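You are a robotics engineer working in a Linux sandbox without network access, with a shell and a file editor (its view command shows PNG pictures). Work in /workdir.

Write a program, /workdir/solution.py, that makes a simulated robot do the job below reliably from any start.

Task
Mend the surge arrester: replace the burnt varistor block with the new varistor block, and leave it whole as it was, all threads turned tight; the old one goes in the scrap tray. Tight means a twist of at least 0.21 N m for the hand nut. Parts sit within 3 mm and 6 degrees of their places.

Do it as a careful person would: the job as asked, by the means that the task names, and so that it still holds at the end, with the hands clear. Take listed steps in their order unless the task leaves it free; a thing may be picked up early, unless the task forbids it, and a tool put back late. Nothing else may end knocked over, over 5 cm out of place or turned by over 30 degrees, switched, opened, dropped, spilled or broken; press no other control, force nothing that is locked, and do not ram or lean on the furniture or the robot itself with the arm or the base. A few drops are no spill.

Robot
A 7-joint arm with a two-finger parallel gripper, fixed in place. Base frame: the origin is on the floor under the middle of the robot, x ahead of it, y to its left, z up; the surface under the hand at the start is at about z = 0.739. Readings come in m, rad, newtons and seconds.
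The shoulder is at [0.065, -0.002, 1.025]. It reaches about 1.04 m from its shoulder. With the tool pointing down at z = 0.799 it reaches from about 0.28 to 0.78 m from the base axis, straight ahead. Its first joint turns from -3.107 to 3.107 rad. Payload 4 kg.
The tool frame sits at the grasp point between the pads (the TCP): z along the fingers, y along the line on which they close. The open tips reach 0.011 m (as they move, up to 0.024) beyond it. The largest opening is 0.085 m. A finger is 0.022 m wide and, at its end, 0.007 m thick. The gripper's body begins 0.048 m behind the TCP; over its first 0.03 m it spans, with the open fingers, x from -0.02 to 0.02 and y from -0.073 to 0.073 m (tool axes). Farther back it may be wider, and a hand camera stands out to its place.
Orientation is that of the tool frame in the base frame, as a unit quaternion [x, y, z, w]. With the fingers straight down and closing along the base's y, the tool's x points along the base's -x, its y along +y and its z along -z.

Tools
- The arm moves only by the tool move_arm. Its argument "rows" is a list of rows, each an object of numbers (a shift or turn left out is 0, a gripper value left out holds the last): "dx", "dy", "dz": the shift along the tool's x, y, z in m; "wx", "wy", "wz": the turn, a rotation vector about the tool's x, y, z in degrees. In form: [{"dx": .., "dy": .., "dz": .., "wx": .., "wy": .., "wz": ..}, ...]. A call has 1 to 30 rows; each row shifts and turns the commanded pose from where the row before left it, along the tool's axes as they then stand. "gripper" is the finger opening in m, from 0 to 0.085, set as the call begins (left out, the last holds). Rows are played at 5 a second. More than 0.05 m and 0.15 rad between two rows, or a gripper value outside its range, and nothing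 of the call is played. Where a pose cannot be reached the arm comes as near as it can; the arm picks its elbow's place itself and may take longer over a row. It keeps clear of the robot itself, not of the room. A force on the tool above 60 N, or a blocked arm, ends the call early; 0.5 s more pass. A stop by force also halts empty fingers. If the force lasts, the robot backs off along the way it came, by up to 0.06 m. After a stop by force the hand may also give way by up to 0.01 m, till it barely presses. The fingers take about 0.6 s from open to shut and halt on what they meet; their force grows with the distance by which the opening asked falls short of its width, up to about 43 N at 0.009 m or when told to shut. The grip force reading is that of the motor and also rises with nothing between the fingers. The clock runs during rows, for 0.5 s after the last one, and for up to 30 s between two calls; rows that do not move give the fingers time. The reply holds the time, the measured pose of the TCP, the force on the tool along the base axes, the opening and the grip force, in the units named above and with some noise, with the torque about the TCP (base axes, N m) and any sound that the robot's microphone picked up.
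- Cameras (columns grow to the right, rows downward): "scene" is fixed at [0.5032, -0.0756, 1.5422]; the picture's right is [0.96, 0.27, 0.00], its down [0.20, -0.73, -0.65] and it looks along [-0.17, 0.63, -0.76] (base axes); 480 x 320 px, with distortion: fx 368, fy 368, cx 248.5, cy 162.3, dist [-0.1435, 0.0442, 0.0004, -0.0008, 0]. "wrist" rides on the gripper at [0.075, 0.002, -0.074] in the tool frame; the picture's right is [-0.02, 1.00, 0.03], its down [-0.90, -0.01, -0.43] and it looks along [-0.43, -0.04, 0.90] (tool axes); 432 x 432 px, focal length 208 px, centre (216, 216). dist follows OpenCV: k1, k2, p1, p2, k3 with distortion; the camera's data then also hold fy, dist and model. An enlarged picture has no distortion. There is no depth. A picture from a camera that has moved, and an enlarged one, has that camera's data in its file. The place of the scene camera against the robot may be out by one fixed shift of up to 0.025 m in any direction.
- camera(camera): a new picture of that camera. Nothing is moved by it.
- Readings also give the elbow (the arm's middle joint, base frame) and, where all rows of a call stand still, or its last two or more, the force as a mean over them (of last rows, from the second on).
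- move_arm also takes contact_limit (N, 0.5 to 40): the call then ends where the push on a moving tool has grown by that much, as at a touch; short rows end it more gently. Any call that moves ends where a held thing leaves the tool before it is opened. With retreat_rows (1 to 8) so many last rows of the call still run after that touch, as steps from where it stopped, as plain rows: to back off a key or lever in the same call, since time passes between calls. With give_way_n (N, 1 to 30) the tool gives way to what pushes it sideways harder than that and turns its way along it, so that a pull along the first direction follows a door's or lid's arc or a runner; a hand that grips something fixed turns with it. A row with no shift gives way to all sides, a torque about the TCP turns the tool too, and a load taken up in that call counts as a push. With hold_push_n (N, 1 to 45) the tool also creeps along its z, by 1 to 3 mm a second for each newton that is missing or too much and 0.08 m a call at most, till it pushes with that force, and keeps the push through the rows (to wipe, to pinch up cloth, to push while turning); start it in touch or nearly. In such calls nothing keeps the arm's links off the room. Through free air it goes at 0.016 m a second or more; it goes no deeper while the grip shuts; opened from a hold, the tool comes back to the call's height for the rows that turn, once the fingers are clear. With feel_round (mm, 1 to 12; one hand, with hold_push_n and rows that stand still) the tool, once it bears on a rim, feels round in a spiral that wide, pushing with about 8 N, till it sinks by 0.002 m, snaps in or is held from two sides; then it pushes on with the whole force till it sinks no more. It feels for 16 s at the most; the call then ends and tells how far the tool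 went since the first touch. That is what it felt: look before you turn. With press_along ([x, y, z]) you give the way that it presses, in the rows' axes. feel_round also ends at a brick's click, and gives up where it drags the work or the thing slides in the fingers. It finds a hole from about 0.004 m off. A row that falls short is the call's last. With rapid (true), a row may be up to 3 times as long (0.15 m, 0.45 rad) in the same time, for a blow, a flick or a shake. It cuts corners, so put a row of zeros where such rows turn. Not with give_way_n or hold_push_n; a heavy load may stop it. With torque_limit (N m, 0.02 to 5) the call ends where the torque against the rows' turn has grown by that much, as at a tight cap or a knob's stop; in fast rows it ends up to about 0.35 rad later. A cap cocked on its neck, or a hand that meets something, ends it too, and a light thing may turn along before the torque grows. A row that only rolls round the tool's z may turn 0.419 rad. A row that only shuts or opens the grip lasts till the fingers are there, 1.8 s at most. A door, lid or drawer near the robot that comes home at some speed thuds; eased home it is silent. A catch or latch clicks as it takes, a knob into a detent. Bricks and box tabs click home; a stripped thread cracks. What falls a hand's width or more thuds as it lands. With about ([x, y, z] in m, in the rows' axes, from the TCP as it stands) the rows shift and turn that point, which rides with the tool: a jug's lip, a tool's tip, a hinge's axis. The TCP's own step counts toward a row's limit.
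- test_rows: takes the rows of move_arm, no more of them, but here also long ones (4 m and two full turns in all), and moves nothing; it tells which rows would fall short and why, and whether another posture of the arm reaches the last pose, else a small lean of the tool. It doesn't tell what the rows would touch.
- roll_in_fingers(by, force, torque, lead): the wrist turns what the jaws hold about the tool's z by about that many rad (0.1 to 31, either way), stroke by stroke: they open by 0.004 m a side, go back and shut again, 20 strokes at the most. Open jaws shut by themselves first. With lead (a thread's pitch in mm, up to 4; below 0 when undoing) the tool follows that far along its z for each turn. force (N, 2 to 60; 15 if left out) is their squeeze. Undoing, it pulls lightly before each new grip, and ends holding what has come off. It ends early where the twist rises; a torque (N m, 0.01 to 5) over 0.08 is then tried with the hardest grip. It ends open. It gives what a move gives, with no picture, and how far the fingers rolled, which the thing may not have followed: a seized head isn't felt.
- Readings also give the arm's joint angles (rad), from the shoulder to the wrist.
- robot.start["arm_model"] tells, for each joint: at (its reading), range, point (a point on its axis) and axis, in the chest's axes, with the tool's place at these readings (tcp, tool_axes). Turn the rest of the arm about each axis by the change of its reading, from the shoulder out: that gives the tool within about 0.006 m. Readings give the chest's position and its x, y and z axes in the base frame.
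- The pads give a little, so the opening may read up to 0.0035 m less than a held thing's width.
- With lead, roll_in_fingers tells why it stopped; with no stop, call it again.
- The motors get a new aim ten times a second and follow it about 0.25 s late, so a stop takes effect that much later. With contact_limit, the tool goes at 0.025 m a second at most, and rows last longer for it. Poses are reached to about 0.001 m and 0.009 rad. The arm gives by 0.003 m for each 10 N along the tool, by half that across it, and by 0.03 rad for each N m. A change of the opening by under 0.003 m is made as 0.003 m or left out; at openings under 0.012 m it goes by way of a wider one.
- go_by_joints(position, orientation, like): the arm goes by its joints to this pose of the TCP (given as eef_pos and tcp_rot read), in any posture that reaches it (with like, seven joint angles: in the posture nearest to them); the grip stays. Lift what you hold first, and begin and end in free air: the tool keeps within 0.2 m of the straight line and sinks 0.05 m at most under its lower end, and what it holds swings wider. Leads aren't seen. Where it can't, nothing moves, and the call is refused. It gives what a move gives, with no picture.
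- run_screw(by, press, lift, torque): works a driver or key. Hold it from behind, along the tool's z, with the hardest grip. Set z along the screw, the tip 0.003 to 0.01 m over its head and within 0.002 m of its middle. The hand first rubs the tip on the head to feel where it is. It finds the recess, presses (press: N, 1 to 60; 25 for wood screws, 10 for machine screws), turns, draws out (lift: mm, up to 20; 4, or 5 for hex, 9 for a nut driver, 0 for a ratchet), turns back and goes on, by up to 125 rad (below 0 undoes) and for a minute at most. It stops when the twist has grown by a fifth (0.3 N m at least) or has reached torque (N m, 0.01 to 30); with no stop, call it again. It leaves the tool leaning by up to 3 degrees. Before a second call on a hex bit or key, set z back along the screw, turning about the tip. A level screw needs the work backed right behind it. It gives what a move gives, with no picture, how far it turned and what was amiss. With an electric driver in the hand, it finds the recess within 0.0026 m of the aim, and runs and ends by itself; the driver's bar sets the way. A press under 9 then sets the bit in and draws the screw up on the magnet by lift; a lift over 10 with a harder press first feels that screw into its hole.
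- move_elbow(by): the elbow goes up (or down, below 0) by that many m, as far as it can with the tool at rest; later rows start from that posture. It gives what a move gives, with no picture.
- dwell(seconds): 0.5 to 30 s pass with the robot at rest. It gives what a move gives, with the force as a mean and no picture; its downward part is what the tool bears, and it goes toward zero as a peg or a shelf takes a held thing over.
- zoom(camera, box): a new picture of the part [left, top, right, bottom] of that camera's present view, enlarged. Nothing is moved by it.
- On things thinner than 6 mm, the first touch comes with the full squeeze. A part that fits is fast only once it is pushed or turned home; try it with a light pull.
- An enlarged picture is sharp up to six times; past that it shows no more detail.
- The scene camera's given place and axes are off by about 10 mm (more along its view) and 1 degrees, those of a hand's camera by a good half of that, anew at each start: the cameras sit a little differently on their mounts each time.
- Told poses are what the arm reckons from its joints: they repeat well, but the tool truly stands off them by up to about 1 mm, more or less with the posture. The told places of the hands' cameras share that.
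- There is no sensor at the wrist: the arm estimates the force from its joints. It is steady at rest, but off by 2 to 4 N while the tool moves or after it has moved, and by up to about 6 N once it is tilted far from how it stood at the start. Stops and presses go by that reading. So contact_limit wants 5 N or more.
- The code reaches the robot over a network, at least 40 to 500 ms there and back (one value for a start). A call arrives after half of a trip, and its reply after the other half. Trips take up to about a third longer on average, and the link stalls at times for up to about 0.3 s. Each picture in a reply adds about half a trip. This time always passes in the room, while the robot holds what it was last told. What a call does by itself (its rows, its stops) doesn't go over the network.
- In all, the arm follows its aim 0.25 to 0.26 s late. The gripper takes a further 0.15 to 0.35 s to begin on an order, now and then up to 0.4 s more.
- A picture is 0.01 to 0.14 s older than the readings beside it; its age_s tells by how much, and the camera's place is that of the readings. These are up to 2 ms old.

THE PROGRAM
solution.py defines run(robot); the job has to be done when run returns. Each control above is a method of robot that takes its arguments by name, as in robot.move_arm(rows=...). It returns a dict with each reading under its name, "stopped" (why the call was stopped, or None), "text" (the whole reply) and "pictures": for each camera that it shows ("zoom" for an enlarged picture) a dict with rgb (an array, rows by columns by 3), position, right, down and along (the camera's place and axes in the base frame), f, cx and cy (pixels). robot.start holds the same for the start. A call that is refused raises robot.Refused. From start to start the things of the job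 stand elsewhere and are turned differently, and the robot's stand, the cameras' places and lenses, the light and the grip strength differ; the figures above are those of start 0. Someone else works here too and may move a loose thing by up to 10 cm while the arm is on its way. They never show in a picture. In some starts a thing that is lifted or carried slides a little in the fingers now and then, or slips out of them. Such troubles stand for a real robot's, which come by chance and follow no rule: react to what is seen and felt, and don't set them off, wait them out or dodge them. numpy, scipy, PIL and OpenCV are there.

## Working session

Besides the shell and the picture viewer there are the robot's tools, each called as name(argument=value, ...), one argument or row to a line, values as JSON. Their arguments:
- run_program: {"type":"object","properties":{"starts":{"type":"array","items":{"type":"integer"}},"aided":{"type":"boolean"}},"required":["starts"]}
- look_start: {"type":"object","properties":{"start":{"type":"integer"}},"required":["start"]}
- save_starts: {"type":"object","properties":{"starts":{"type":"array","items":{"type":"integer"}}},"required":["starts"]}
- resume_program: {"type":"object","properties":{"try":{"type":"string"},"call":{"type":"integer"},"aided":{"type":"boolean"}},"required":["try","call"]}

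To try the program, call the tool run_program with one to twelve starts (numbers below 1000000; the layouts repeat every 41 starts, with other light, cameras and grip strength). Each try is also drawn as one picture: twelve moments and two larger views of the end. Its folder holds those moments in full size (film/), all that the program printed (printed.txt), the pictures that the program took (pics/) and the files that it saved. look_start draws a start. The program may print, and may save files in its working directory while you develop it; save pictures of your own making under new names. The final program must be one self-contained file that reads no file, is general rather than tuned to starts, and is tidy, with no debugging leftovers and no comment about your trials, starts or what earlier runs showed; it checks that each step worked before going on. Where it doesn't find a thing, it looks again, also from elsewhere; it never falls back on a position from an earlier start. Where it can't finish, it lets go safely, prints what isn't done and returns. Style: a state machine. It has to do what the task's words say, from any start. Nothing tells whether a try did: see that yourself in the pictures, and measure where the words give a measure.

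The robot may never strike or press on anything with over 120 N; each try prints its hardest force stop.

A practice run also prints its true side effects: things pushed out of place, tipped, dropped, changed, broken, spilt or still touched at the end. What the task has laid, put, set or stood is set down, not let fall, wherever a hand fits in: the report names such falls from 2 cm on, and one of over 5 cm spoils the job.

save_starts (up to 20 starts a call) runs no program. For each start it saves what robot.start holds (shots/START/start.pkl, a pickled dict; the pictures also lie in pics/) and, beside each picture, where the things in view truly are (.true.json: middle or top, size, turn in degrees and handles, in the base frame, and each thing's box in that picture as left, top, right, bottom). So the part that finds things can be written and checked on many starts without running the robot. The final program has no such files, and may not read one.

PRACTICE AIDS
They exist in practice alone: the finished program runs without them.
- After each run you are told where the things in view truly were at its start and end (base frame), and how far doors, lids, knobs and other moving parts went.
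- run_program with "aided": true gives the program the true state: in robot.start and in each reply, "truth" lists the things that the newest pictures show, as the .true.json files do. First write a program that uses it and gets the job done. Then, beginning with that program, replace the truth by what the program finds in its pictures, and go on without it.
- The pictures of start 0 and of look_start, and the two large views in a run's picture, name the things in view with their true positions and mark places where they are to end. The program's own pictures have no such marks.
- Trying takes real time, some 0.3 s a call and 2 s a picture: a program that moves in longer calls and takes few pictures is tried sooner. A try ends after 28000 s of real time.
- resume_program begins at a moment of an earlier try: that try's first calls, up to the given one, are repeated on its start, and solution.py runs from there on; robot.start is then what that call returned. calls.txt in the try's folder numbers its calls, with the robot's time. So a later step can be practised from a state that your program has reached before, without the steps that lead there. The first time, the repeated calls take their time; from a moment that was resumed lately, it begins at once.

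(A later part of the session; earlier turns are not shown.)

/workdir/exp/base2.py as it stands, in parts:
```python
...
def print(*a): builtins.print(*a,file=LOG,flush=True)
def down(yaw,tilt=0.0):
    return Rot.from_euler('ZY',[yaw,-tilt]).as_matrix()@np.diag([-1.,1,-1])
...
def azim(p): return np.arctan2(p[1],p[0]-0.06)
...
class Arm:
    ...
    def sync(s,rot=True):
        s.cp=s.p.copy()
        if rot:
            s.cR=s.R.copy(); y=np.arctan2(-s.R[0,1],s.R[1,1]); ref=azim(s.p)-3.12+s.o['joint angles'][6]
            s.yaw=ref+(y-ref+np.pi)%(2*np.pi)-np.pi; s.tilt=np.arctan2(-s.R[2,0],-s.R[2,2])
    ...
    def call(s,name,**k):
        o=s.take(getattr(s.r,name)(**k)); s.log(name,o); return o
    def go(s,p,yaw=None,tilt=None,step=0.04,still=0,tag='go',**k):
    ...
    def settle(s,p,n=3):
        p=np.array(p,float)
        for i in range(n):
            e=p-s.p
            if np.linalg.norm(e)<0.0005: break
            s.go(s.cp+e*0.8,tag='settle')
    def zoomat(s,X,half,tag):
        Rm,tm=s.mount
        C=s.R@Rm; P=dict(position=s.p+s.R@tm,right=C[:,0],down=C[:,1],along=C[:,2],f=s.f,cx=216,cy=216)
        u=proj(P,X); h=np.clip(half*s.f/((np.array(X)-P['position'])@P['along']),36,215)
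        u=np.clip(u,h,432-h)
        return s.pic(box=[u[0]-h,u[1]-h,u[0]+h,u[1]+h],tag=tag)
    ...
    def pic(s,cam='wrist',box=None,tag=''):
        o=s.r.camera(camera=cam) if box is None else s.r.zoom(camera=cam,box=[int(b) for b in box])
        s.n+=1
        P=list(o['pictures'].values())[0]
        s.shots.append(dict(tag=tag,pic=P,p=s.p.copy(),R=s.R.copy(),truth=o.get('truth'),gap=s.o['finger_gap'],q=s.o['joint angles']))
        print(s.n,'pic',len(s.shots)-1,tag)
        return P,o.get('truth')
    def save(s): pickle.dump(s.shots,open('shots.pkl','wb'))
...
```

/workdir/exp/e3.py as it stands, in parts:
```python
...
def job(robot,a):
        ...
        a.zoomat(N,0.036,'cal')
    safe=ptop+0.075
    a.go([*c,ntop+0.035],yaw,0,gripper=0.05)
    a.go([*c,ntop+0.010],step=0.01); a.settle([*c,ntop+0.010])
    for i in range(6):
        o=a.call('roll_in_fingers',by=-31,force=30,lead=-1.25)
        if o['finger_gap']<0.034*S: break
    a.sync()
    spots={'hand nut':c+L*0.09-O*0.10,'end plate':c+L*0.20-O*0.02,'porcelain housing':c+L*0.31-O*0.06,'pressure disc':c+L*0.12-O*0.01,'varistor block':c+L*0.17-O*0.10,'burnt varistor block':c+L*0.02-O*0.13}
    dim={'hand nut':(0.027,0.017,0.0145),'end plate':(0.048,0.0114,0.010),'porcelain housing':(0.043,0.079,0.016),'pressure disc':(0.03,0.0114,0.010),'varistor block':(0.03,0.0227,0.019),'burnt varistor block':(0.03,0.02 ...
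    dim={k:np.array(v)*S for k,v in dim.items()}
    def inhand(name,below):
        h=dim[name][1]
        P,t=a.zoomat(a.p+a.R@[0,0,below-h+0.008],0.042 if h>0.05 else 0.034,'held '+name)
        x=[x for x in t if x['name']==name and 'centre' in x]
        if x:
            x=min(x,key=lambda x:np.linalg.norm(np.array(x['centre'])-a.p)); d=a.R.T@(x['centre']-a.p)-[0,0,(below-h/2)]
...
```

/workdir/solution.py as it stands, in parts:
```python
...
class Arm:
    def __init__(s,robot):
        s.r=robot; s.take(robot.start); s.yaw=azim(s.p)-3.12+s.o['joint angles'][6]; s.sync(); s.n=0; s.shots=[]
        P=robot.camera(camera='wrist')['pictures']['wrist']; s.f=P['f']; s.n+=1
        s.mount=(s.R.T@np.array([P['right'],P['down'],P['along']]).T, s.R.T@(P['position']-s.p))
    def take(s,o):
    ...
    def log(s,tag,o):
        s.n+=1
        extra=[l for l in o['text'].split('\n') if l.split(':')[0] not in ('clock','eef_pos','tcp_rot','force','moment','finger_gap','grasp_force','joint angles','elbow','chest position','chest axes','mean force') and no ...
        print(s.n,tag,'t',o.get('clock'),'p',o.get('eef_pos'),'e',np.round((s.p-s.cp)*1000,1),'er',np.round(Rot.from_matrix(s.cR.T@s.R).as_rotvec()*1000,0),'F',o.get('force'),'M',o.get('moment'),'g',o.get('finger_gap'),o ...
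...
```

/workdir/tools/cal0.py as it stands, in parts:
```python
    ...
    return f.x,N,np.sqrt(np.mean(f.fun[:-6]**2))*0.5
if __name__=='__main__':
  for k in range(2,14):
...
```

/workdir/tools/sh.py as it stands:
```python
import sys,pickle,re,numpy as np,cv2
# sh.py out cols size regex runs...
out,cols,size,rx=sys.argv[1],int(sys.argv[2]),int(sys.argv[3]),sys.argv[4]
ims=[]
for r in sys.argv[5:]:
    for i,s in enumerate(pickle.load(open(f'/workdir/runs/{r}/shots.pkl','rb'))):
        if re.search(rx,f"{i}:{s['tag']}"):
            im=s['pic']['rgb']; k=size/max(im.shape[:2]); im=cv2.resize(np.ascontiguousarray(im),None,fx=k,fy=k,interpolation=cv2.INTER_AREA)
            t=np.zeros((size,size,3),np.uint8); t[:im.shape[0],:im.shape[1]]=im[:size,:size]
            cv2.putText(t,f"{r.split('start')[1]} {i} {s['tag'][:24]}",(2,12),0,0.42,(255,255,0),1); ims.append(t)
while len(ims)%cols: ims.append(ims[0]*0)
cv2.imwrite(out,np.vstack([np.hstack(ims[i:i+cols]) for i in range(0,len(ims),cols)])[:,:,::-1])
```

View /workdir/v/a.png

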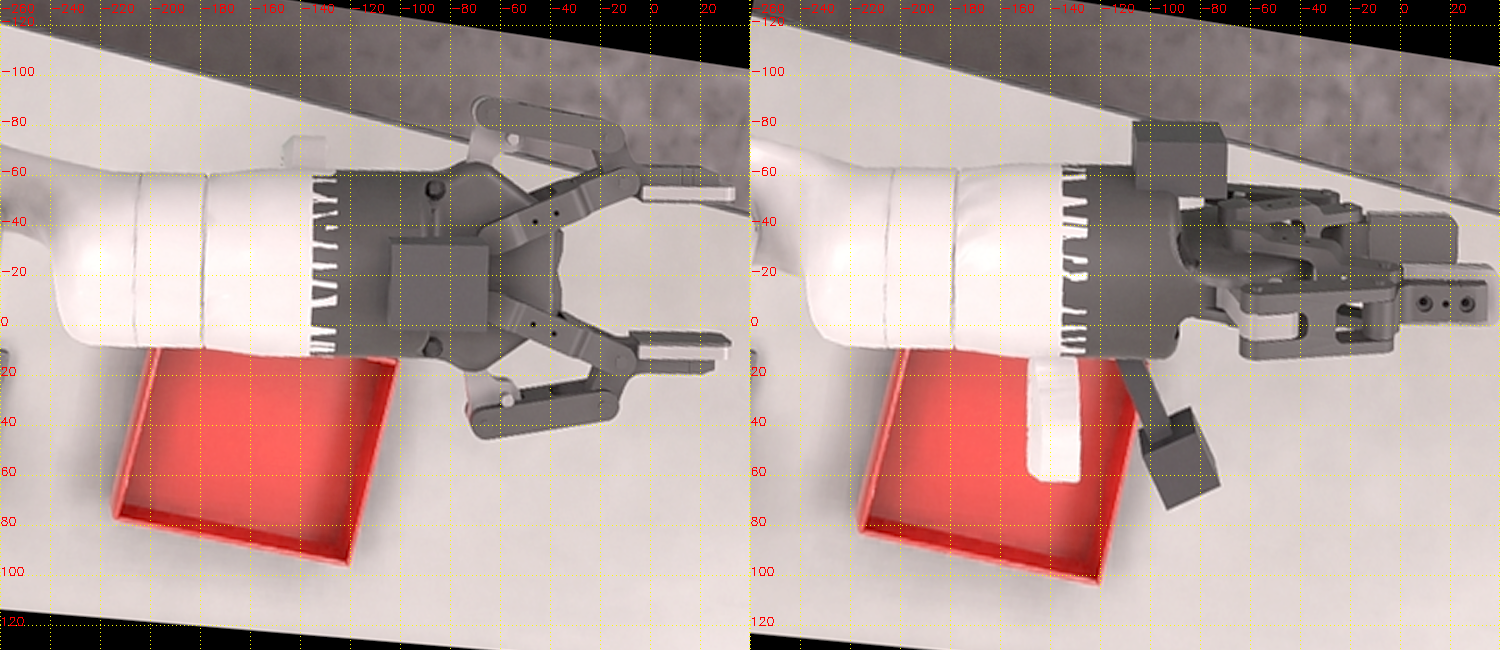

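```bash
cd /workdir; mkdir -p src
cat > src/a_head.py <<'EOF'
"""Mend the surge arrester: take it apart, swap the burnt varistor block, build it up again.

Lengths are in m and angles in rad, in the robot's base frame, unless a comment says otherwise.
"""
from dataclasses import dataclass, field

import cv2
import numpy as np
from scipy import ndimage
from scipy.optimize import least_squares
from scipy.spatial.transform import Rotation

MM = 0.001
UP = np.array([0.0, 0.0, 1.0])


class GiveUp(Exception):
    """The job cannot be finished."""


class Slipped(Exception):
    """The part is not in the fingers any more."""


def unit(v):
    return v / np.linalg.norm(v, axis=-1, keepdims=True)


def length(v):
    return np.linalg.norm(v, axis=-1)


def heading(angle):
    return np.array([np.cos(angle), np.sin(angle), 0.0])


def at_height(point, z):
    return np.array([point[0], point[1], z])


def wrap(angle):
    return (angle + np.pi) % (2 * np.pi) - np.pi


def frame_about(axis, toward):
    """Axes (as columns) with z along axis and x as near to toward as can be."""
    y = unit(np.cross(axis, toward + 1e-9))
    return np.column_stack([np.cross(y, axis), y, axis])


def circle(radius, z, count):
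    angles = np.linspace(0, 2 * np.pi, count, endpoint=False)
    return np.column_stack([radius * np.cos(angles), radius * np.sin(angles), np.full(count, z)])


@dataclass
class Pose:
    """Where a round part is: its middle, and its axis from foot to top."""
    centre: np.ndarray
    axis: np.ndarray = field(default_factory=UP.copy)

    @property
    def lean(self):
        return np.arccos(np.clip(self.axis[2], -1, 1))


EOF
cat > src/c_vision.py <<'EOF'
# ---------------------------------------------------------------- pictures

class View:
    """A picture together with the camera that took it."""

    def __init__(self, picture):
        self.rgb = np.asarray(picture["rgb"], np.float32)
        self.position = np.array(picture["position"], float)
        self.axes = np.column_stack([picture["right"], picture["down"], picture["along"]])
        self.focal = np.array([picture["f"], picture.get("fy", picture["f"])])
        self.centre = np.array([picture["cx"], picture["cy"]]) - 0.5
        self.dist = picture.get("dist")
        self.hidden = np.zeros(self.rgb.shape[:2], np.float32)
        self._edges = {}

    def project(self, points):
        local = (points - self.position) @ self.axes
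        flat = local[..., :2] / np.maximum(local[..., 2:], 1e-3)
        if self.dist is not None:
            r2 = np.minimum((flat ** 2).sum(-1, keepdims=True), 1.2)
            flat = flat * (1 + self.dist[0] * r2 + self.dist[1] * r2 ** 2)
        return flat * self.focal + self.centre

    def rays(self, pixels):
        flat = (pixels - self.centre) / self.focal
        return np.concatenate([flat, np.ones_like(flat[..., :1])], -1) @ self.axes.T

    def on_plane(self, pixels, z):
        rays = self.rays(pixels)
        return self.position + rays * (z - self.position[2]) / rays[..., 2:]

    def pixel_size(self, point):
        return (point - self.position) @ self.axes[:, 2] / self.focal[0]

    def sample(self, image, points, outside=0.0):
        """Values of an image of this view's size where the points appear."""
        pixels = np.clip(self.project(points), -9, 9999).reshape(-1, 2).astype(np.float32)
        rows = np.resize(pixels, (len(pixels) // 1024 + 1, 1024, 2))
        values = cv2.remap(image, rows, None, cv2.INTER_LINEAR, borderValue=(outside,) * 4)
        values = values.reshape(-1, *image.shape[2:])[:len(pixels)]
        return values.reshape(*points.shape[:-1], *image.shape[2:])

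    def shows(self, points):
        return self.sample(self.hidden, points, outside=1.0) < 0.01

    def edges(self, blur):
        """Thin edges as (cos, sin) of twice their normal's angle, spread over blur pixels."""
        if not self._edges:
            self._edges[0] = thin_edges(self.rgb)
        blur = max(1.0, round(blur, 1))
        if blur not in self._edges:
            spread = cv2.GaussianBlur(self._edges[0], (0, 0), blur) * float(2.5 * blur)
            self._edges[blur] = spread / np.sqrt(0.6 + 0.4 * (spread ** 2).sum(2, keepdims=True))
        return self._edges[blur]


def thin_edges(rgb):
    smooth = cv2.GaussianBlur(rgb, (0, 0), 1.3)
    gx, gy = cv2.Sobel(smooth, -1, 1, 0), cv2.Sobel(smooth, -1, 0, 1)
    doubled = np.dstack([(gx * gx - gy * gy).sum(2), 2 * (gx * gy).sum(2)])
    power = length(doubled) + 1e-6
    angle = 0.5 * np.arctan2(doubled[..., 1], doubled[..., 0])
    across = np.dstack([np.cos(angle), np.sin(angle)])
    grid = np.dstack(np.indices(power.shape)[::-1]).astype(np.float32)
    ridge = np.ones(power.shape, bool)
    for side in (grid + across, grid - across):
        ridge &= power >= cv2.remap(power, side, None, cv2.INTER_LINEAR)
    grain = 8 * np.percentile(power, 30) + 30
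    weight = ridge * np.clip(np.log(power / grain) / 4, 0, 1)
    return (doubled * (weight / power)[..., None]).astype(np.float32)


def edge_support(view, points, tangents, blur):
    """How well the picture's edges run along the points: near 1 on an edge, near 0 elsewhere."""
    middle = points.reshape(-1, *tangents.shape).mean(0)
    du, dv = unit(view.project(middle + tangents * 1e-4) - view.project(middle) + 1e-9).T
    normals = np.column_stack([dv * dv - du * du, -2 * du * dv])
    return (view.sample(view.edges(blur), points) * normals).sum(-1).mean(-1)


def fit_pose(shape, views, guess, shifts, turns=()):
    """Move the shape from the guess until its edges lie on those of the views.

    Each shift (a vector) and turn (a rotation vector) is one freedom, as long as the doubt about it.
    Returns the pose and the share of its edges that the views bear out.
    """
    freedoms = np.array([[*s, 0, 0, 0] for s in shifts] + [[0, 0, 0, *t] for t in turns], float)
    sweeps = length(freedoms[:, :3]) + length(freedoms[:, 3:]) * shape.span
    random = np.random.default_rng(0)

    def moved(amounts):
        step = amounts @ freedoms
        return Pose(guess.centre + step[:3], Rotation.from_rotvec(step[3:]).apply(guess.axis))

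    def support(trials, around, outlines, blur):
        steps, base = trials @ freedoms, around @ freedoms
        turned = (Rotation.from_rotvec(steps[:, 3:]) * Rotation.from_rotvec(-base[3:])).as_matrix()
        total = 0
        for view, (points, tangents) in zip(views, outlines):
            placed = points @ turned.transpose(0, 2, 1) + guess.centre + steps[:, None, :3]
            total = total + edge_support(view, placed, tangents, blur / view.pixel_size(guess.centre))
        return total / len(views)

    best, spread = np.zeros(len(freedoms)), np.eye(len(freedoms))
    for blur, count in ((0.9 * MM, 1500), (0.6 * MM, 500), (0.35 * MM, 200), (0.2 * MM, 200)):
        around = best
        outlines = [shape.outline(moved(best), view.position) for view in views]
        spread = spread + np.diag(np.minimum(1.5 * blur / sweeps, 0.5) ** 2)
        for _ in range(5):
            trials = random.multivariate_normal(best, spread, count)
            trials[0] = best
            scores = support(trials, around, outlines, blur)
            order = np.argsort(0.004 * (trials ** 2).sum(1) - scores)
            best, score = trials[order[0]], scores[order[0]]
            elite = trials[order[:20]] - best
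            spread = 0.1 * spread + 0.7 * elite.T @ elite / len(elite)
    return moved(best), score


EOF
cat > src/b_shapes.py <<'EOF'
# ---------------------------------------------------------------- the parts

class Shape:
    """A bored, turned part. Its wall and its rims are (radius, height over the foot) in mm."""

    def __init__(self, wall, bore, rims, scale, width=None):
        wall, rims = np.array(wall) * scale * MM, np.array(rims) * scale * MM
        self.height, self.radius, self.bore = wall[-1, 1], wall[:, 0].max(), bore * scale * MM
        self.width = width * scale * MM if width else 2 * self.radius
        self.span = max(self.radius, self.height / 2)
        self.wall, self.rims = wall - [0, self.height / 2], rims - [0, self.height / 2]

    def radius_at(self, z):
        return np.interp(z, self.wall[:, 1], self.wall[:, 0])

    def in_sight(self, points, eye):
        """Which points the part itself does not hide from the eye (all in the part's frame)."""
        steps = np.geomspace(0.6 * MM, 2.5 * self.span, 30)
        path = points[:, None] + unit(eye - points)[:, None] * steps[:, None]
        r, z = length(path[..., :2]), path[..., 2]
        skin = 0.15 * MM
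        solid = (abs(z) < self.height / 2 - skin) & (r > self.bore + skin) & (r < self.radius_at(z) - skin)
        return ~solid.any(1)

    def outline(self, pose, eye):
        """Points (from the part's middle) and tangents of the edges that the eye sees."""
        frame = frame_about(pose.axis, eye - pose.centre)
        eye = (eye - pose.centre) @ frame
        points = [circle(r, z, 40) for r, z in self.rims]
        tangents = [np.cross(UP, unit(p * [1, 1, 0])) for p in points]
        z = np.arange(-self.height / 2 + MM, self.height / 2 - MM, 1.5 * MM)
        r = self.radius_at(z)
        slope = (self.radius_at(z + 0.1 * MM) - r) / (0.1 * MM)
        cos = (r + slope * (eye[2] - z)) / eye[0]
        z, r, slope, cos = (v[abs(cos) < 1] for v in (z, r, slope, cos))
        for sin in (np.sqrt(1 - cos ** 2), -np.sqrt(1 - cos ** 2)):
            points.append(np.column_stack([r * cos, r * sin, z]))
            tangents.append(unit(np.cross(np.column_stack([cos, sin, -slope]), eye - points[-1])))
        points, tangents = np.vstack(points), np.vstack(tangents)
        seen = self.in_sight(points, eye)
        return points[seen] @ frame.T, tangents[seen] @ frame.T


EOF
cat > tools/lib.py <<'EOF'
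import pickle,glob,sys,os
src=''.join(open(f).read() for f in sorted(glob.glob('/workdir/src/*.py')))
exec(compile(src,'solution_src','exec'))
np.set_printoptions(precision=2,suppress=True,linewidth=200)
def load(run): return pickle.load(open(f'/workdir/runs/{run}/shots.pkl','rb'))
def overlay(view,shape,pose,size=432,text='',crop=None):
    im=np.ascontiguousarray(view.rgb.astype(np.uint8)); k=size/im.shape[1]; im=cv2.resize(im,None,fx=k,fy=k,interpolation=cv2.INTER_AREA if k<1 else cv2.INTER_CUBIC)
    if pose is not None:
        p,t=shape.outline(pose,view.position)
        for u in (view.project(p+pose.centre)+0.5)*k-0.5: cv2.circle(im,(int(u[0]*16),int(u[1]*16)),12,(0,255,255),-1,cv2.LINE_AA,4)
    cv2.putText(im,text,(2,12),0,0.42,(255,255,0),1); return im
def sheet(ims,cols,out='/workdir/v/a.png'):
    h=max(i.shape[0] for i in ims); w=max(i.shape[1] for i in ims)
    ims=[np.pad(i,((0,h-i.shape[0]),(0,w-i.shape[1]),(0,0))) for i in ims]
    while len(ims)%cols: ims.append(ims[0]*0)
    cv2.imwrite(out,np.vstack([np.hstack(ims[i:i+cols]) for i in range(0,len(ims),cols)])[:,:,::-1])
EOF
python3 tools/sh.py v/a.png 12 160 '^(4|8|11):cal' $(cd runs; ls -d 005_*)
```

```text
(no output)
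```

View /workdir/v/a.png

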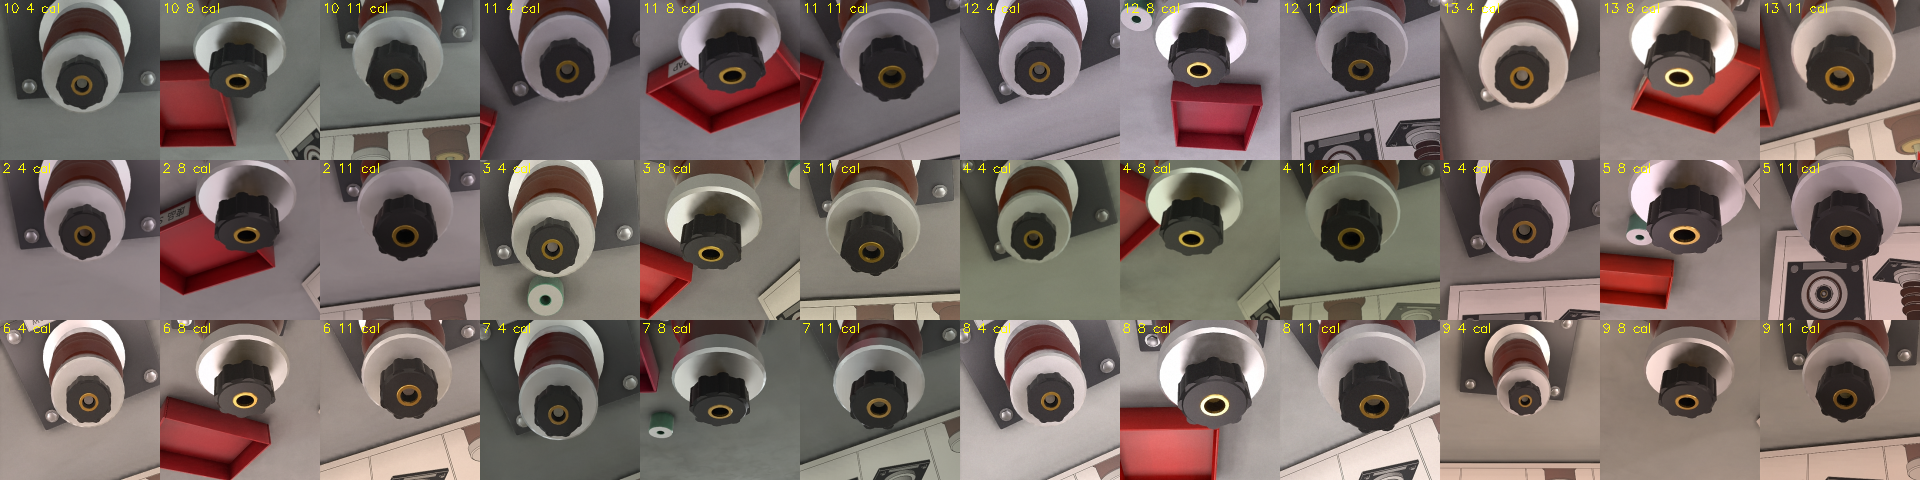

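```bash
cd /workdir; cat > src/d_calib.py <<'EOF'
# ---------------------------------------------------------------- the hand camera's true place

def level_grid(centre, half, step):
    """Points of a level square round the centre, rows along x and columns along y."""
    offsets = np.arange(-half, half + step / 2, step)
    x, y = np.meshgrid(offsets, offsets, indexing="ij")
    return centre + np.dstack([x, y, 0 * x])


def find_brass_ring(view, guess, doubt):
    """Pixels round the bright ring on the dark hand nut, which is within doubt of the guess."""
    red = cv2.GaussianBlur(view.rgb[..., 0], (0, 0), 1.0)
    places = level_grid(guess, doubt, 0.5 * MM).reshape(-1, 1, 3)
    best = (0, None, None)
    for size in (0.85, 0.95, 1.05, 1.17, 1.3):
        ring = view.sample(red, places + circle(5 * MM * size, 0, 16))
        knob = view.sample(red, places + np.vstack([circle(r * MM * size, 0, 12) for r in (7, 10.5)]), 255)
        contrast = np.percentile(ring, 25, axis=1) / (np.percentile(knob, 85, axis=1) + 5)
        if contrast.max() > best[0]:
            best = (contrast.max(), places[contrast.argmax(), 0], 5.7 * MM * size)
    contrast, centre, radius = best
    if contrast < 1.1:
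        return None
    outward = circle(1, 0, 36)
    for _ in range(3):
        radii = radius + np.linspace(-0.9, 0.9, 31) * MM
        profile = view.sample(red, centre + outward[:, None] * radii[:, None])
        fall = np.maximum(-np.gradient(profile, axis=1), 0.01) ** 4
        found = (fall * radii).sum(1) / fall.sum(1)
        rim = centre + outward * found[:, None]
        centre, radius = 2 * rim.mean(0) - centre, found.mean()
    return view.project(rim)


def calibrate(sightings, guess):
    """Solve for the camera's error from sightings (tool axes, view, ring pixels) of the brass ring.

    Returns the camera's shift (tool axes) and turn (its own axes), the ring's middle, and the misfit.
    """
    def misfits(unknown):
        shift, turn, centre, radius = unknown[:3], unknown[3:6], unknown[6:9], unknown[9]
        gaps = []
        for tool, view, pixels in sightings:
            eye = view.position + tool @ shift
            rays = Rotation.from_rotvec(view.axes @ turn).apply(view.rays(pixels))
            gaps.append(length(eye + rays * (centre[2] - eye[2]) / rays[:, 2:] - centre) - radius)
        return np.r_[np.concatenate(gaps) / (0.7 * MM), shift / 0.006, turn / 0.012]

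    solved = least_squares(misfits, np.r_[np.zeros(6), guess, 0.006], x_scale=MM, loss="soft_l1")
    misfit = np.sqrt(np.mean(solved.fun[:-6] ** 2)) * 0.7 * MM
    return solved.x[:3], solved.x[3:6], solved.x[6:9], misfit


EOF
cat >> tools/lib.py <<'EOF'
def cview(s,cal):
    v=View(s['pic'])
    if v.rgb.shape[0]==432:
        v.position=v.position+s['R']@cal[0]; v.axes=v.axes@Rotation.from_rotvec(cal[1]).as_matrix()
    return v
def data005():
    if os.path.exists('/workdir/v/cal005.pkl'): C=pickle.load(open('/workdir/v/cal005.pkl','rb'))
    for k,(cal,S,tz) in C.items(): yield k,load(k),cal,S,tz
EOF
cat > tools/cal1.py <<'EOF'
exec(open('/workdir/tools/lib.py').read())
C={}
for k in ['004_start0','004_start1']+[f'005_start{i}' for i in range(2,14)]:
    shots=load(k); T={t['name']:t for t in shots[0]['truth']+shots[3]['truth']}
    tz=T['varistor block']['foot_top_z'][0]; S=(T['end plate']['foot_top_z'][1]-tz)/0.12
    N=np.array([*T['hand nut']['centre'][:2],T['hand nut']['foot_top_z'][1]])
    sg=[]
    for s in shots:
        if s['tag']=='cal':
            v=View(s['pic']); px=find_brass_ring(v,N,0.025)
            if px is None: print('miss',k)
            else: sg.append((s['R'],v,px))
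    sh,tu,c,mis=calibrate(sg,N); C[k]=((sh,tu,c),S,tz)
    print(k,sh*1000,np.degrees(tu),(c-N)*1000,'%.2f S %.3f'%(mis*1000,S),T['porcelain housing']['size'],T['hand nut']['size'][::2])
pickle.dump(C,open('/workdir/v/cal005.pkl','wb'))
EOF
time python3 tools/cal1.py
```

```text
004_start0 [ 2.28 -2.98 -4.98] [0.14 0.2  0.03] [-0.53  0.58  0.62] 0.10 S 1.000 [0.055, 0.055, 0.079] [0.027, 0.017]
004_start1 [-0.25 -0.02  0.18] [-0.12 -0.12 -0.22] [ 0.13  0.27 -0.09] 0.14 S 1.033 [0.057, 0.057, 0.082] [0.028, 0.018]
005_start2 [-4.12 -2.97  1.82] [-0.02  0.25 -0.89] [0.74 0.27 0.62] 0.20 S 1.017 [0.056, 0.056, 0.081] [0.028, 0.017]
005_start3 [3.08 3.21 5.33] [ 0.04  0.12 -0.14] [-0.2  -0.44  0.81] 0.13 S 0.975 [0.053, 0.053, 0.077] [0.026, 0.017]
005_start4 [ 1.57  3.83 -3.04] [-0.1   0.12 -0.21] [0.08 0.21 0.14] 0.15 S 1.033 [0.057, 0.057, 0.082] [0.028, 0.018]
005_start5 [-7.19 -0.9   6.6 ] [-0.04 -0.07  0.26] [0.08 0.51 0.93] 0.14 S 1.108 [0.061, 0.061, 0.088] [0.03, 0.019]
005_start6 [  6.16  -2.01 -13.53] [ 0.11 -0.33  0.9 ] [-0.9   1.81  0.69] 0.17 S 1.067 [0.058, 0.058, 0.085] [0.029, 0.018]
005_start7 [ 13.59   0.95 -12.11] [ 0.08  0.11 -0.17] [ 0.03 -0.76  0.51] 0.13 S 1.083 [0.059, 0.059, 0.086] [0.03, 0.019]
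005_start8 [-1.87 -5.83  8.  ] [-0.12  0.07  0.09] [0.22 0.05 0.17] 0.13 S 1.092 [0.06, 0.06, 0.086] [0.03, 0.019]
005_start9 [ 3.09 -2.73 -6.02] [-0.14 -0.35 -0.39] [ 0.56 -0.64  0.85] 0.20 S 0.983 [0.054, 0.054, 0.078] [0.027, 0.017]
005_start10 [-0.14  2.25 -5.69] [ 0.83 -0.64 -0.56] [ 0.89 -0.32  0.82] 0.14 S 1.000 [0.055, 0.055, 0.08] [0.027, 0.017]
005_start11 [-5.07 -5.7   4.97] [-0.24  0.2   0.66] [ 0.33 -0.5   0.7 ] 0.13 S 0.992 [0.054, 0.054, 0.079] [0.027, 0.017]
005_start12 [-2.81 -0.5  -4.33] [-0.16  0.64  0.38] [-0.05  0.78  0.67] 0.16 S 0.992 [0.054, 0.054, 0.079] [0.027, 0.017]
005_start13 [-3.31  0.86  3.45] [ 0.14 -0.35  0.33] [-0.48 -0.02 -0.35] 0.13 S 1.092 [0.06, 0.06, 0.087] [0.03, 0.019]
real	0m17.595s
user	0m17.392s
sys	0m1.178s
```

```bash
cd /workdir; cat > tools/prof.py <<'EOF'
exec(open('/workdir/tools/lib.py').read())
def ring(R,H,b,c,S): return Shape([(R-c,0),(R,c),(R,H-c),(R-c,H)],b,[(R,c),(R,H-c),(R-c,H),(b+c,H),(b,H-c)],S)
def shapes(S): return {'varistor block':ring(15.15,22.7,4.6,0.8,S),'burnt varistor block':ring(15.15,22.7,4.6,0.8,S),'pressure disc':ring(15.15,11.4,4.6,0.9,S),'end plate':ring(23.8,11.4,4.6,1.1,S),
 'porcelain housing':Shape([(21.7,0),(21.7,8),(27.4,18),(22,25),(27.4,35),(22,42),(27.4,52),(21.7,60),(21.7,78.3),(20.7,79.3)],16.5,[(21.7,78.3),(20.7,79.3),(16.5,78.5)],S),
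 'hand nut':Shape([(7,0),(7,4),(12.8,4.1),(12.8,16),(12,17.2)],4,[(5.7,17.6),(4.2,17.6),(12.8,16),(12.8,4.1)],S)}
if __name__=='__main__':
  ims=[];F={}
  for k,shots,cal,S,tz in data005():
    if k.split('start')[1] not in('4','5','11','13','12'): continue
    for i,s in enumerate(shots):
        w,_,name=s['tag'].partition(' ')
        if w not in('held','table'): continue
        c=[t for t in s['truth'] if t['name']==name]
        if not c: continue
        t=min(c,key=lambda t:length(np.array(t['centre'])-s['p']))
        if t['tilt']>1 or length((t['centre']-s['p'])[:2])>0.01: continue
        v=cview(s,cal); sh=shapes(S)[name]
        p,sc=fit_pose(sh,[v],Pose(np.array(t['centre'])),np.eye(3)[:2]*0.002)
        F.setdefault(name,[]).append((v,p,S,w))
  out=[]
  for name,L in F.items():
    if name.startswith('burnt'): continue
    H=shapes(1)[name].height*1000; R=shapes(1)[name].radius*1000
    z=np.arange(H+3,-3,-0.1 if H<50 else -0.2); r=np.arange(2,R+4,0.1 if H<50 else 0.2); rr,zz=np.meshgrid(r,z); A=np.zeros(rr.shape+(3,))
    for v,p,S,w in L:
        fr=frame_about(UP,v.position-p.centre)
        for ch,an in enumerate((np.linspace(-1,1,9),np.array([1.3,1.57,1.8,-1.3,-1.57,-1.8]),np.pi+np.linspace(-1,1,9))):
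            d=np.c_[np.cos(an),np.sin(an),0*an]@fr.T
            P=p.centre+(rr[...,None,None]*d+(zz[...,None,None]-H/2)*UP)*S*MM
            A[...,ch]+=edge_support(v,P,np.cross(UP,d),1)/len(L)
    im=np.ascontiguousarray(np.clip(A*300,0,255).astype(np.uint8)); 
    j=np.argmin(abs(z-H)); 
    from scipy.signal import find_peaks
    for ch in range(3): print(name,'near side far'.split()[ch],[(round(float(r[q]),1),round(float(A[j,q,ch]),2)) for q in find_peaks(A[j,:,ch],0.15)[0]])
    q=np.argmin(abs(r-(R if H<50 else 21.7))); print('   near z at R',[(round(float(z[j]),1),round(float(A[j,q,0]),2)) for j in find_peaks(A[:,q,0],0.15)[0]])
    v,p,S,w=[l for l in L if l[3]=='held'][-1]; ims.append(overlay(v,shapes(S)[name],p,380,name))
    v,p,S,w=[l for l in L if l[3]=='table'][-1]; out.append(overlay(v,shapes(S)[name],p,380,name))
  sheet(ims+out,5)
EOF
time python3 tools/prof.py
```

```text
hand nut near [(3.8, 0.9), (5.7, 0.69), (12.2, 0.47), (13.1, 0.2), (14.6, 0.18)]
hand nut side [(4.1, 0.83), (5.6, 0.79), (12.3, 0.56), (12.9, 0.46)]
hand nut far [(3.3, 0.34), (4.4, 0.91), (5.9, 0.9), (12.4, 0.35), (13.9, 0.22)]
   near z at R [(18.1, 0.36), (16.6, 0.25), (14.4, 0.19), (4.6, 0.3), (2.1, 0.21)]
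end plate near [(5.5, 0.61), (22.4, 0.56), (24.5, 0.47)]
end plate side [(4.3, 0.55), (5.6, 0.69), (22.6, 0.62), (23.3, 0.36)]
end plate far [(3.6, 0.71), (5.7, 0.68), (22.7, 0.69)]
   near z at R [(13.8, 0.24), (9.7, 0.67), (1.0, 0.61)]
porcelain housing near [(16.8, 0.87), (20.6, 0.66), (22.2, 0.44)]
porcelain housing side [(16.6, 0.69), (21.2, 0.47)]
porcelain housing far [(16.6, 0.79), (20.6, 0.73)]
   near z at R [(80.7, 0.39), (78.1, 0.58), (62.5, 0.23), (60.7, 0.29), (56.5, 0.77)]
pressure disc near [(5.3, 0.82), (14.4, 0.75), (15.7, 0.61)]
pressure disc side [(4.3, 0.39), (5.4, 0.67), (14.5, 0.77), (15.1, 0.36), (18.4, 0.16)]
pressure disc far [(3.8, 0.51), (5.5, 0.62), (14.7, 0.82)]
   near z at R [(12.5, 0.61), (10.4, 0.73), (0.4, 0.82)]
varistor block near [(4.7, 0.56), (14.5, 0.63), (15.7, 0.42)]
varistor block side [(4.3, 0.67), (5.2, 0.74), (14.6, 0.75)]
varistor block far [(4.2, 0.67), (5.2, 0.72), (14.6, 0.66)]
   near z at R [(23.7, 0.48), (22.9, 0.4), (21.6, 0.44), (0.5, 0.45)]
real	0m44.484s
user	0m42.693s
sys	0m3.271s
```

View /workdir/v/a.png

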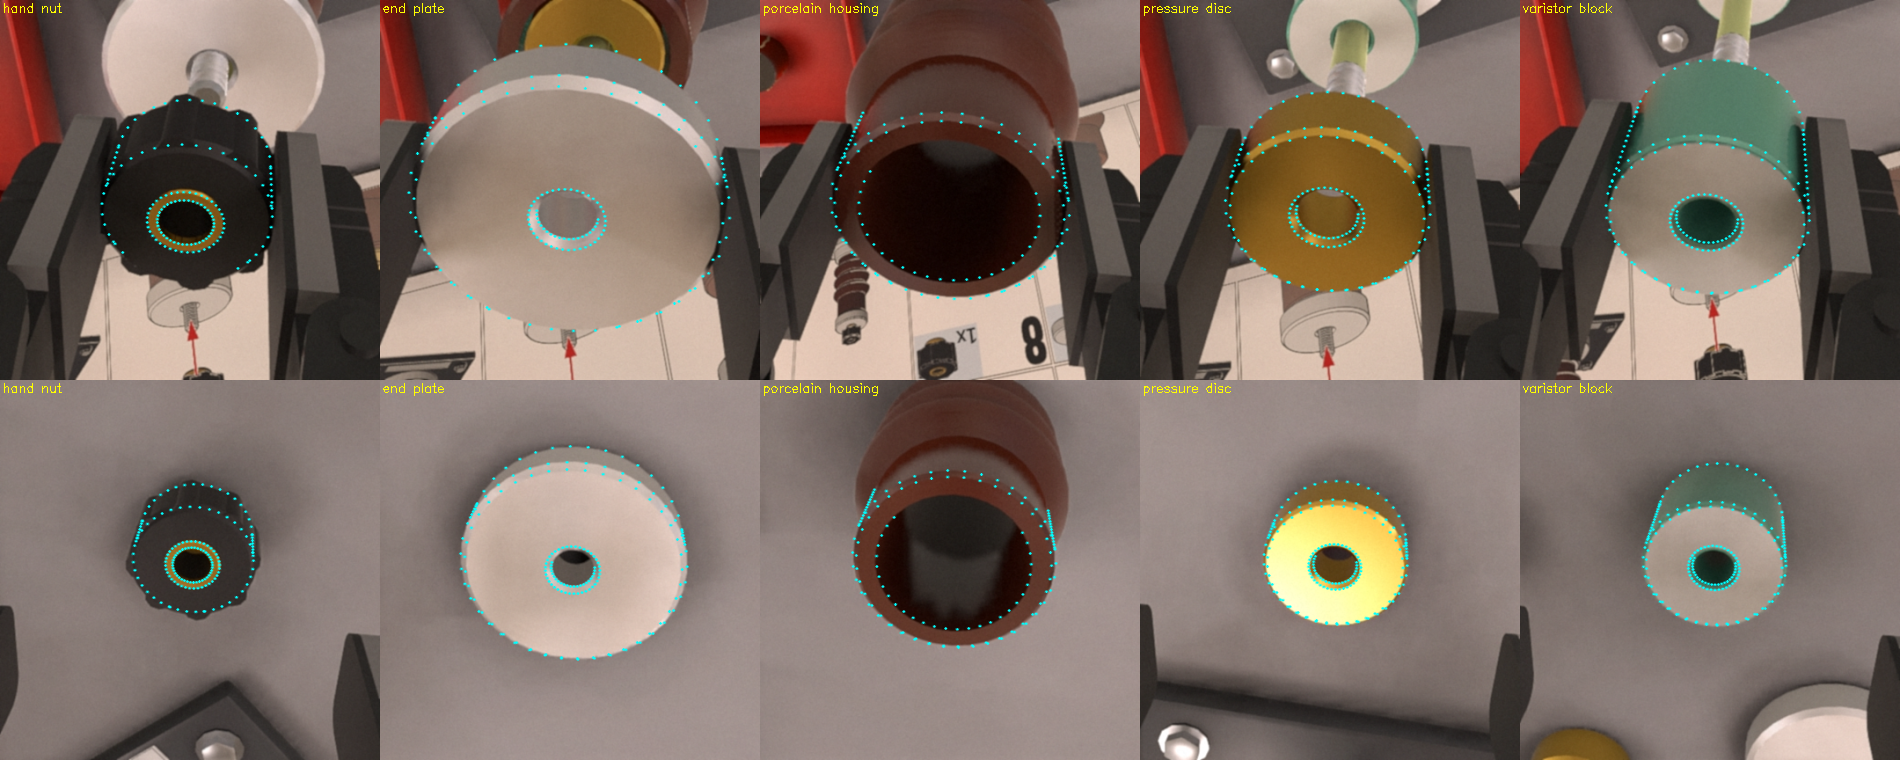

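```bash
cd /workdir; cat > exp/e5.py <<'EOF'
def run(robot):
    a=Arm(robot); T={t['name']:t for t in robot.start['truth']}
    c=np.array(T['hand nut']['centre'][:2]); tz=T['varistor block']['foot_top_z'][0]; ntop=T['hand nut']['foot_top_z'][1]
    az=azim(c); p=[0.06+0.45*np.cos(az),0.45*np.sin(az),1.1]
    a.call('go_by_joints',position=list(p),orientation=list(Rot.from_matrix(down(az-0.5)).as_quat()),like=[az,0.4,0,1.3,0,1.4,2.6]); a.sync()
    yaw=np.radians(T['end plate']['yaw']); out=np.array([np.cos(yaw),np.sin(yaw)])
    a.go([*(c-out*0.08),0.95],yaw,0); a.go(a.cp,tilt=0.7); a.go([*(c-out*0.08),tz+0.07],still=1)
    a.zoomat([*c,tz+0.07],0.075,'side'); a.pic(tag='sidewide')
    a.go([*(c-out*0.08),tz+0.125],still=1); a.zoomat([*c,tz+0.13],0.03,'side')
    a.go([*(c-out*0.08),0.95]); a.go([*c,0.95],az-1.5,0,gripper=0.05)
    a.go([*c,ntop+0.010],step=0.01); a.settle([*c,ntop+0.010])
    def nut(): P,t=a.pic(); print('NUT',[(x['yaw'],x['foot_top_z']) for x in t if x['name']=='hand nut'])
    nut()
    for tq in (0.22,0.35,0.5,0.7,1.0,1.5):
        o=a.call('roll_in_fingers',by=3,force=30,lead=1.25,torque=tq); print(tq,o['stopped']); nut()
    a.sync(); a.call('move_elbow',by=0.2)
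    a.save()
EOF
cat exp/base2.py exp/e5.py > solution.py
```

```text
(no output)
```

run_program(
  starts=[8,10],
  aided=true,
)

```text
start 8: the program ran to its end; ended at 118 s after 29 calls; force stops 0; side effects: the hand isn't clear of sa nut; picture: runs/008_start8/film.png
truly, at the start (base frame, m): varistor block middle [0.542, -0.084, 0.757], turned 46.0 degrees; porcelain housing middle [0.642, 0.188, 0.819], turned -76.0 degrees; end plate middle [0.642, 0.188, 0.869], turned -76.0 degrees; hand nut middle [0.642, 0.188, 0.884], turned -76.0 degrees; scrap tray top [0.65, -0.032, 0.749], turned -77.0 degrees
truly, at the end (base frame, m): varistor block middle [0.542, -0.084, 0.757], turned 46.0 degrees; pressure disc middle [0.642, 0.188, 0.856], turned -76.0 degrees; porcelain housing middle [0.642, 0.188, 0.819], turned -76.0 degrees; end plate middle [0.642, 0.188, 0.868], turned -76.0 degrees; hand nut middle [0.642, 0.188, 0.884], turned -152.0 degrees; scrap tray top [0.65, -0.032, 0.749], turned -77.0 degrees; leaflet middle [0.864, 0.269, 0.884], turned -75.0 degrees; scrap tray middle [0.65, -0.032, 0.76], turned -77.0 degrees

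start 10: the program ran to its end; ended at 93 s after 26 calls; force stops 0; side effects: the hand isn't clear of sa cap; picture: runs/008_start10/film.png
truly, at the start (base frame, m): varistor block middle [0.187, 0.394, 0.761], turned 117.0 degrees; porcelain housing middle [0.272, 0.523, 0.818], turned -43.0 degrees; end plate middle [0.272, 0.523, 0.864], turned -43.0 degrees; hand nut middle [0.272, 0.523, 0.878], turned -43.0 degrees; scrap tray top [0.448, 0.383, 0.753], turned -13.0 degrees; scrap tray middle [0.448, 0.383, 0.765], turned -13.0 degrees
truly, at the end (base frame, m): varistor block middle [0.187, 0.394, 0.761], turned 117.0 degrees; porcelain housing middle [0.272, 0.523, 0.818], turned -43.0 degrees; end plate middle [0.272, 0.523, 0.863], turned -44.0 degrees; hand nut middle [0.272, 0.523, 0.878], turned -108.0 degrees; scrap tray top [0.448, 0.383, 0.753], turned -13.0 degrees; leaflet middle [0.465, 0.672, 0.878], turned -40.0 degrees; scrap tray middle [0.448, 0.383, 0.765], turned -13.0 degrees
```

```bash
cd /workdir; for d in runs/008_*; do grep -E "roll|NUT|elbow|reach" $d/log.txt | sed -E 's/ p \[.* F / F /; s/ q \[[^]]*\]//' | cut -c1-200; done; tail -2 runs/008_start8/log.txt | cut -c1-330; cat > tools/side.py <<'EOF'
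exec(open('/workdir/tools/lib.py').read())
C=pickle.load(open('/workdir/v/cal005.pkl','rb')); cal,S,tz=C['005_start10']; sh=load('008_start10'); out=[]
for s,z0,z1,st,hw in ((sh[0],0,140,0.14,45),(sh[2],105,140,0.05,18)):
    v=cview(s,cal); fr=frame_about(UP,v.position-cal[2]); print(v.position-at_height(cal[2],tz))
    y,z=np.meshgrid(np.arange(-hw,hw,st),np.arange(z1,z0,-st))
    im=np.ascontiguousarray(v.sample(v.rgb,at_height(cal[2],tz)+(y[...,None]*fr[:,1]+z[...,None]*UP)*MM*S).astype(np.uint8))
    for k in range(z0+5,z1,5): r=int((z1-k)/st); im[r,::6]=(255,255,0); cv2.putText(im,str(k),(0,r),0,0.4,(0,0,255))
    for k in range(-hw//5*5+5,hw,5): r=int((k+hw)/st); im[::6,r]=(255,255,0); cv2.putText(im,str(k),(r,12),0,0.4,(0,0,255))
    out.append(im)
out.append(sh[1]['pic']['rgb'])
sheet([np.hstack([np.pad(o,((0,1000-o.shape[0]),(0,0),(0,0))) for o in out])],1)
EOF
python3 tools/side.py
```

```text
NUT [(-43.0, [0.869, 0.886])]
14 roll_in_fingers t 28.4 F [0.6, 0.2, 0.9] M [-0.03, 0.19, 0.11] g 0.0408 0.0 the twist at the wrist rose to the torque asked for ['fingers rolled: 0.297', 'strokes: 2']
NUT [(-64.0, [0.869, 0.886])]
16 roll_in_fingers t 41.2 F [0.0, 1.1, 0.6] M [-0.2, 0.05, 0.0] g 0.0405 0.0 the twist at the wrist rose to the torque asked for ['fingers rolled: 0.14', 'strokes: 2']
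NUT [(-84.0, [0.869, 0.886])]
18 roll_in_fingers t 53.1 F [1.9, -0.5, 1.6] M [0.04, 0.45, -0.02] g 0.0408 0.1 the twist at the wrist rose to the torque asked for ['fingers rolled: 0.017', 'strokes: 2']
NUT [(-88.0, [0.869, 0.886])]
20 roll_in_fingers t 68.5 F [1.2, 0.2, 0.5] M [-0.1, 0.27, 0.21] g 0.0408 0.0 the twist at the wrist rose to the torque asked for ['fingers rolled: 0.524', 'strokes: 2']
NUT [(-103.0, [0.869, 0.886])]
22 roll_in_fingers t 81.5 F [1.5, -0.4, 1.4] M [0.02, 0.42, 0.12] g 0.0394 0.2 the twist at the wrist rose to the torque asked for ['fingers rolled: 0.384', 'strokes: 2']
NUT [(-104.0, [0.869, 0.886])]
24 roll_in_fingers t 91.9 F [0.8, 0.0, 0.5] M [0.14, 0.27, 0.05] g 0.0408 0.0  ['fingers rolled: 3.002', 'strokes: 2']
NUT [(-108.0, [0.869, 0.886])]
26 move_elbow t 93.4 F [0.9, 0.3, 0.8] M [0.04, 0.3, 0.09] g 0.0408 0.1  ['out of reach, approached as far as the arm can: row 1']
NUT [(-76.0, [0.875, 0.893])]
17 roll_in_fingers t 38.9 F [0.0, -0.2, 1.3] M [-0.12, -0.03, -0.02] g 0.0435 0.1 the twist at the wrist rose to the torque asked for ['fingers rolled: 0.209', 'strokes: 2']
NUT [(-101.0, [0.875, 0.893])]
19 roll_in_fingers t 52.3 F [1.4, -1.0, 0.8] M [0.02, 0.2, 0.09] g 0.0435 0.1 the twist at the wrist rose to the torque asked for ['fingers rolled: 0.175', 'strokes: 2']
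NUT [(-122.0, [0.875, 0.893])]
21 roll_in_fingers t 65.7 F [-0.3, -0.3, -0.2] M [-0.1, -0.15, 0.02] g 0.0423 0.1 the twist at the wrist rose to the torque asked for ['fingers rolled: 0.017', 'strokes: 2']
NUT [(-130.0, [0.875, 0.893])]
23 roll_in_fingers t 79.6 F [0.8, -0.3, 1.1] M [0.06, 0.26, -0.01] g 0.0423 0.0 the twist at the wrist rose to the torque asked for ['fingers rolled: 0.0', 'strokes: 2']
NUT [(-134.0, [0.875, 0.893])]
25 roll_in_fingers t 93.0 F [0.6, -1.0, 0.7] M [-0.04, 0.05, 0.17] g 0.0428 0.0 the twist at the wrist rose to the torque asked for ['fingers rolled: 0.0', 'strokes: 2']
NUT [(-142.0, [0.875, 0.893])]
27 roll_in_fingers t 115.5 F [1.5, -0.7, 0.7] M [-0.05, 0.09, 0.14] g 0.0423 0.0  ['fingers rolled: 3.002', 'strokes: 3']
NUT [(-152.0, [0.875, 0.893])]
29 move_elbow t 117.5 F [0.2, -0.1, -0.3] M [-0.09, -0.11, 0.1] g 0.0423 0.1  ['out of reach, approached as far as the arm can: row 1']
NUT [(-152.0, [0.875, 0.893])]
29 move_elbow t 117.5 p [0.6422, 0.1875, 0.902] e [ 0.8  0.1 -0.1] er [0. 0. 0.] F [0.2, -0.1, -0.3] M [-0.09, -0.11, 0.1] g 0.0423 0.1 q [0.501, 0.852, 0.435, 1.061, -0.337, 1.29, -2.246]  ['out of reach, approached as far as the arm can: row 1']
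[-0.14  0.13  0.08]
[-0.14  0.13  0.14]
```

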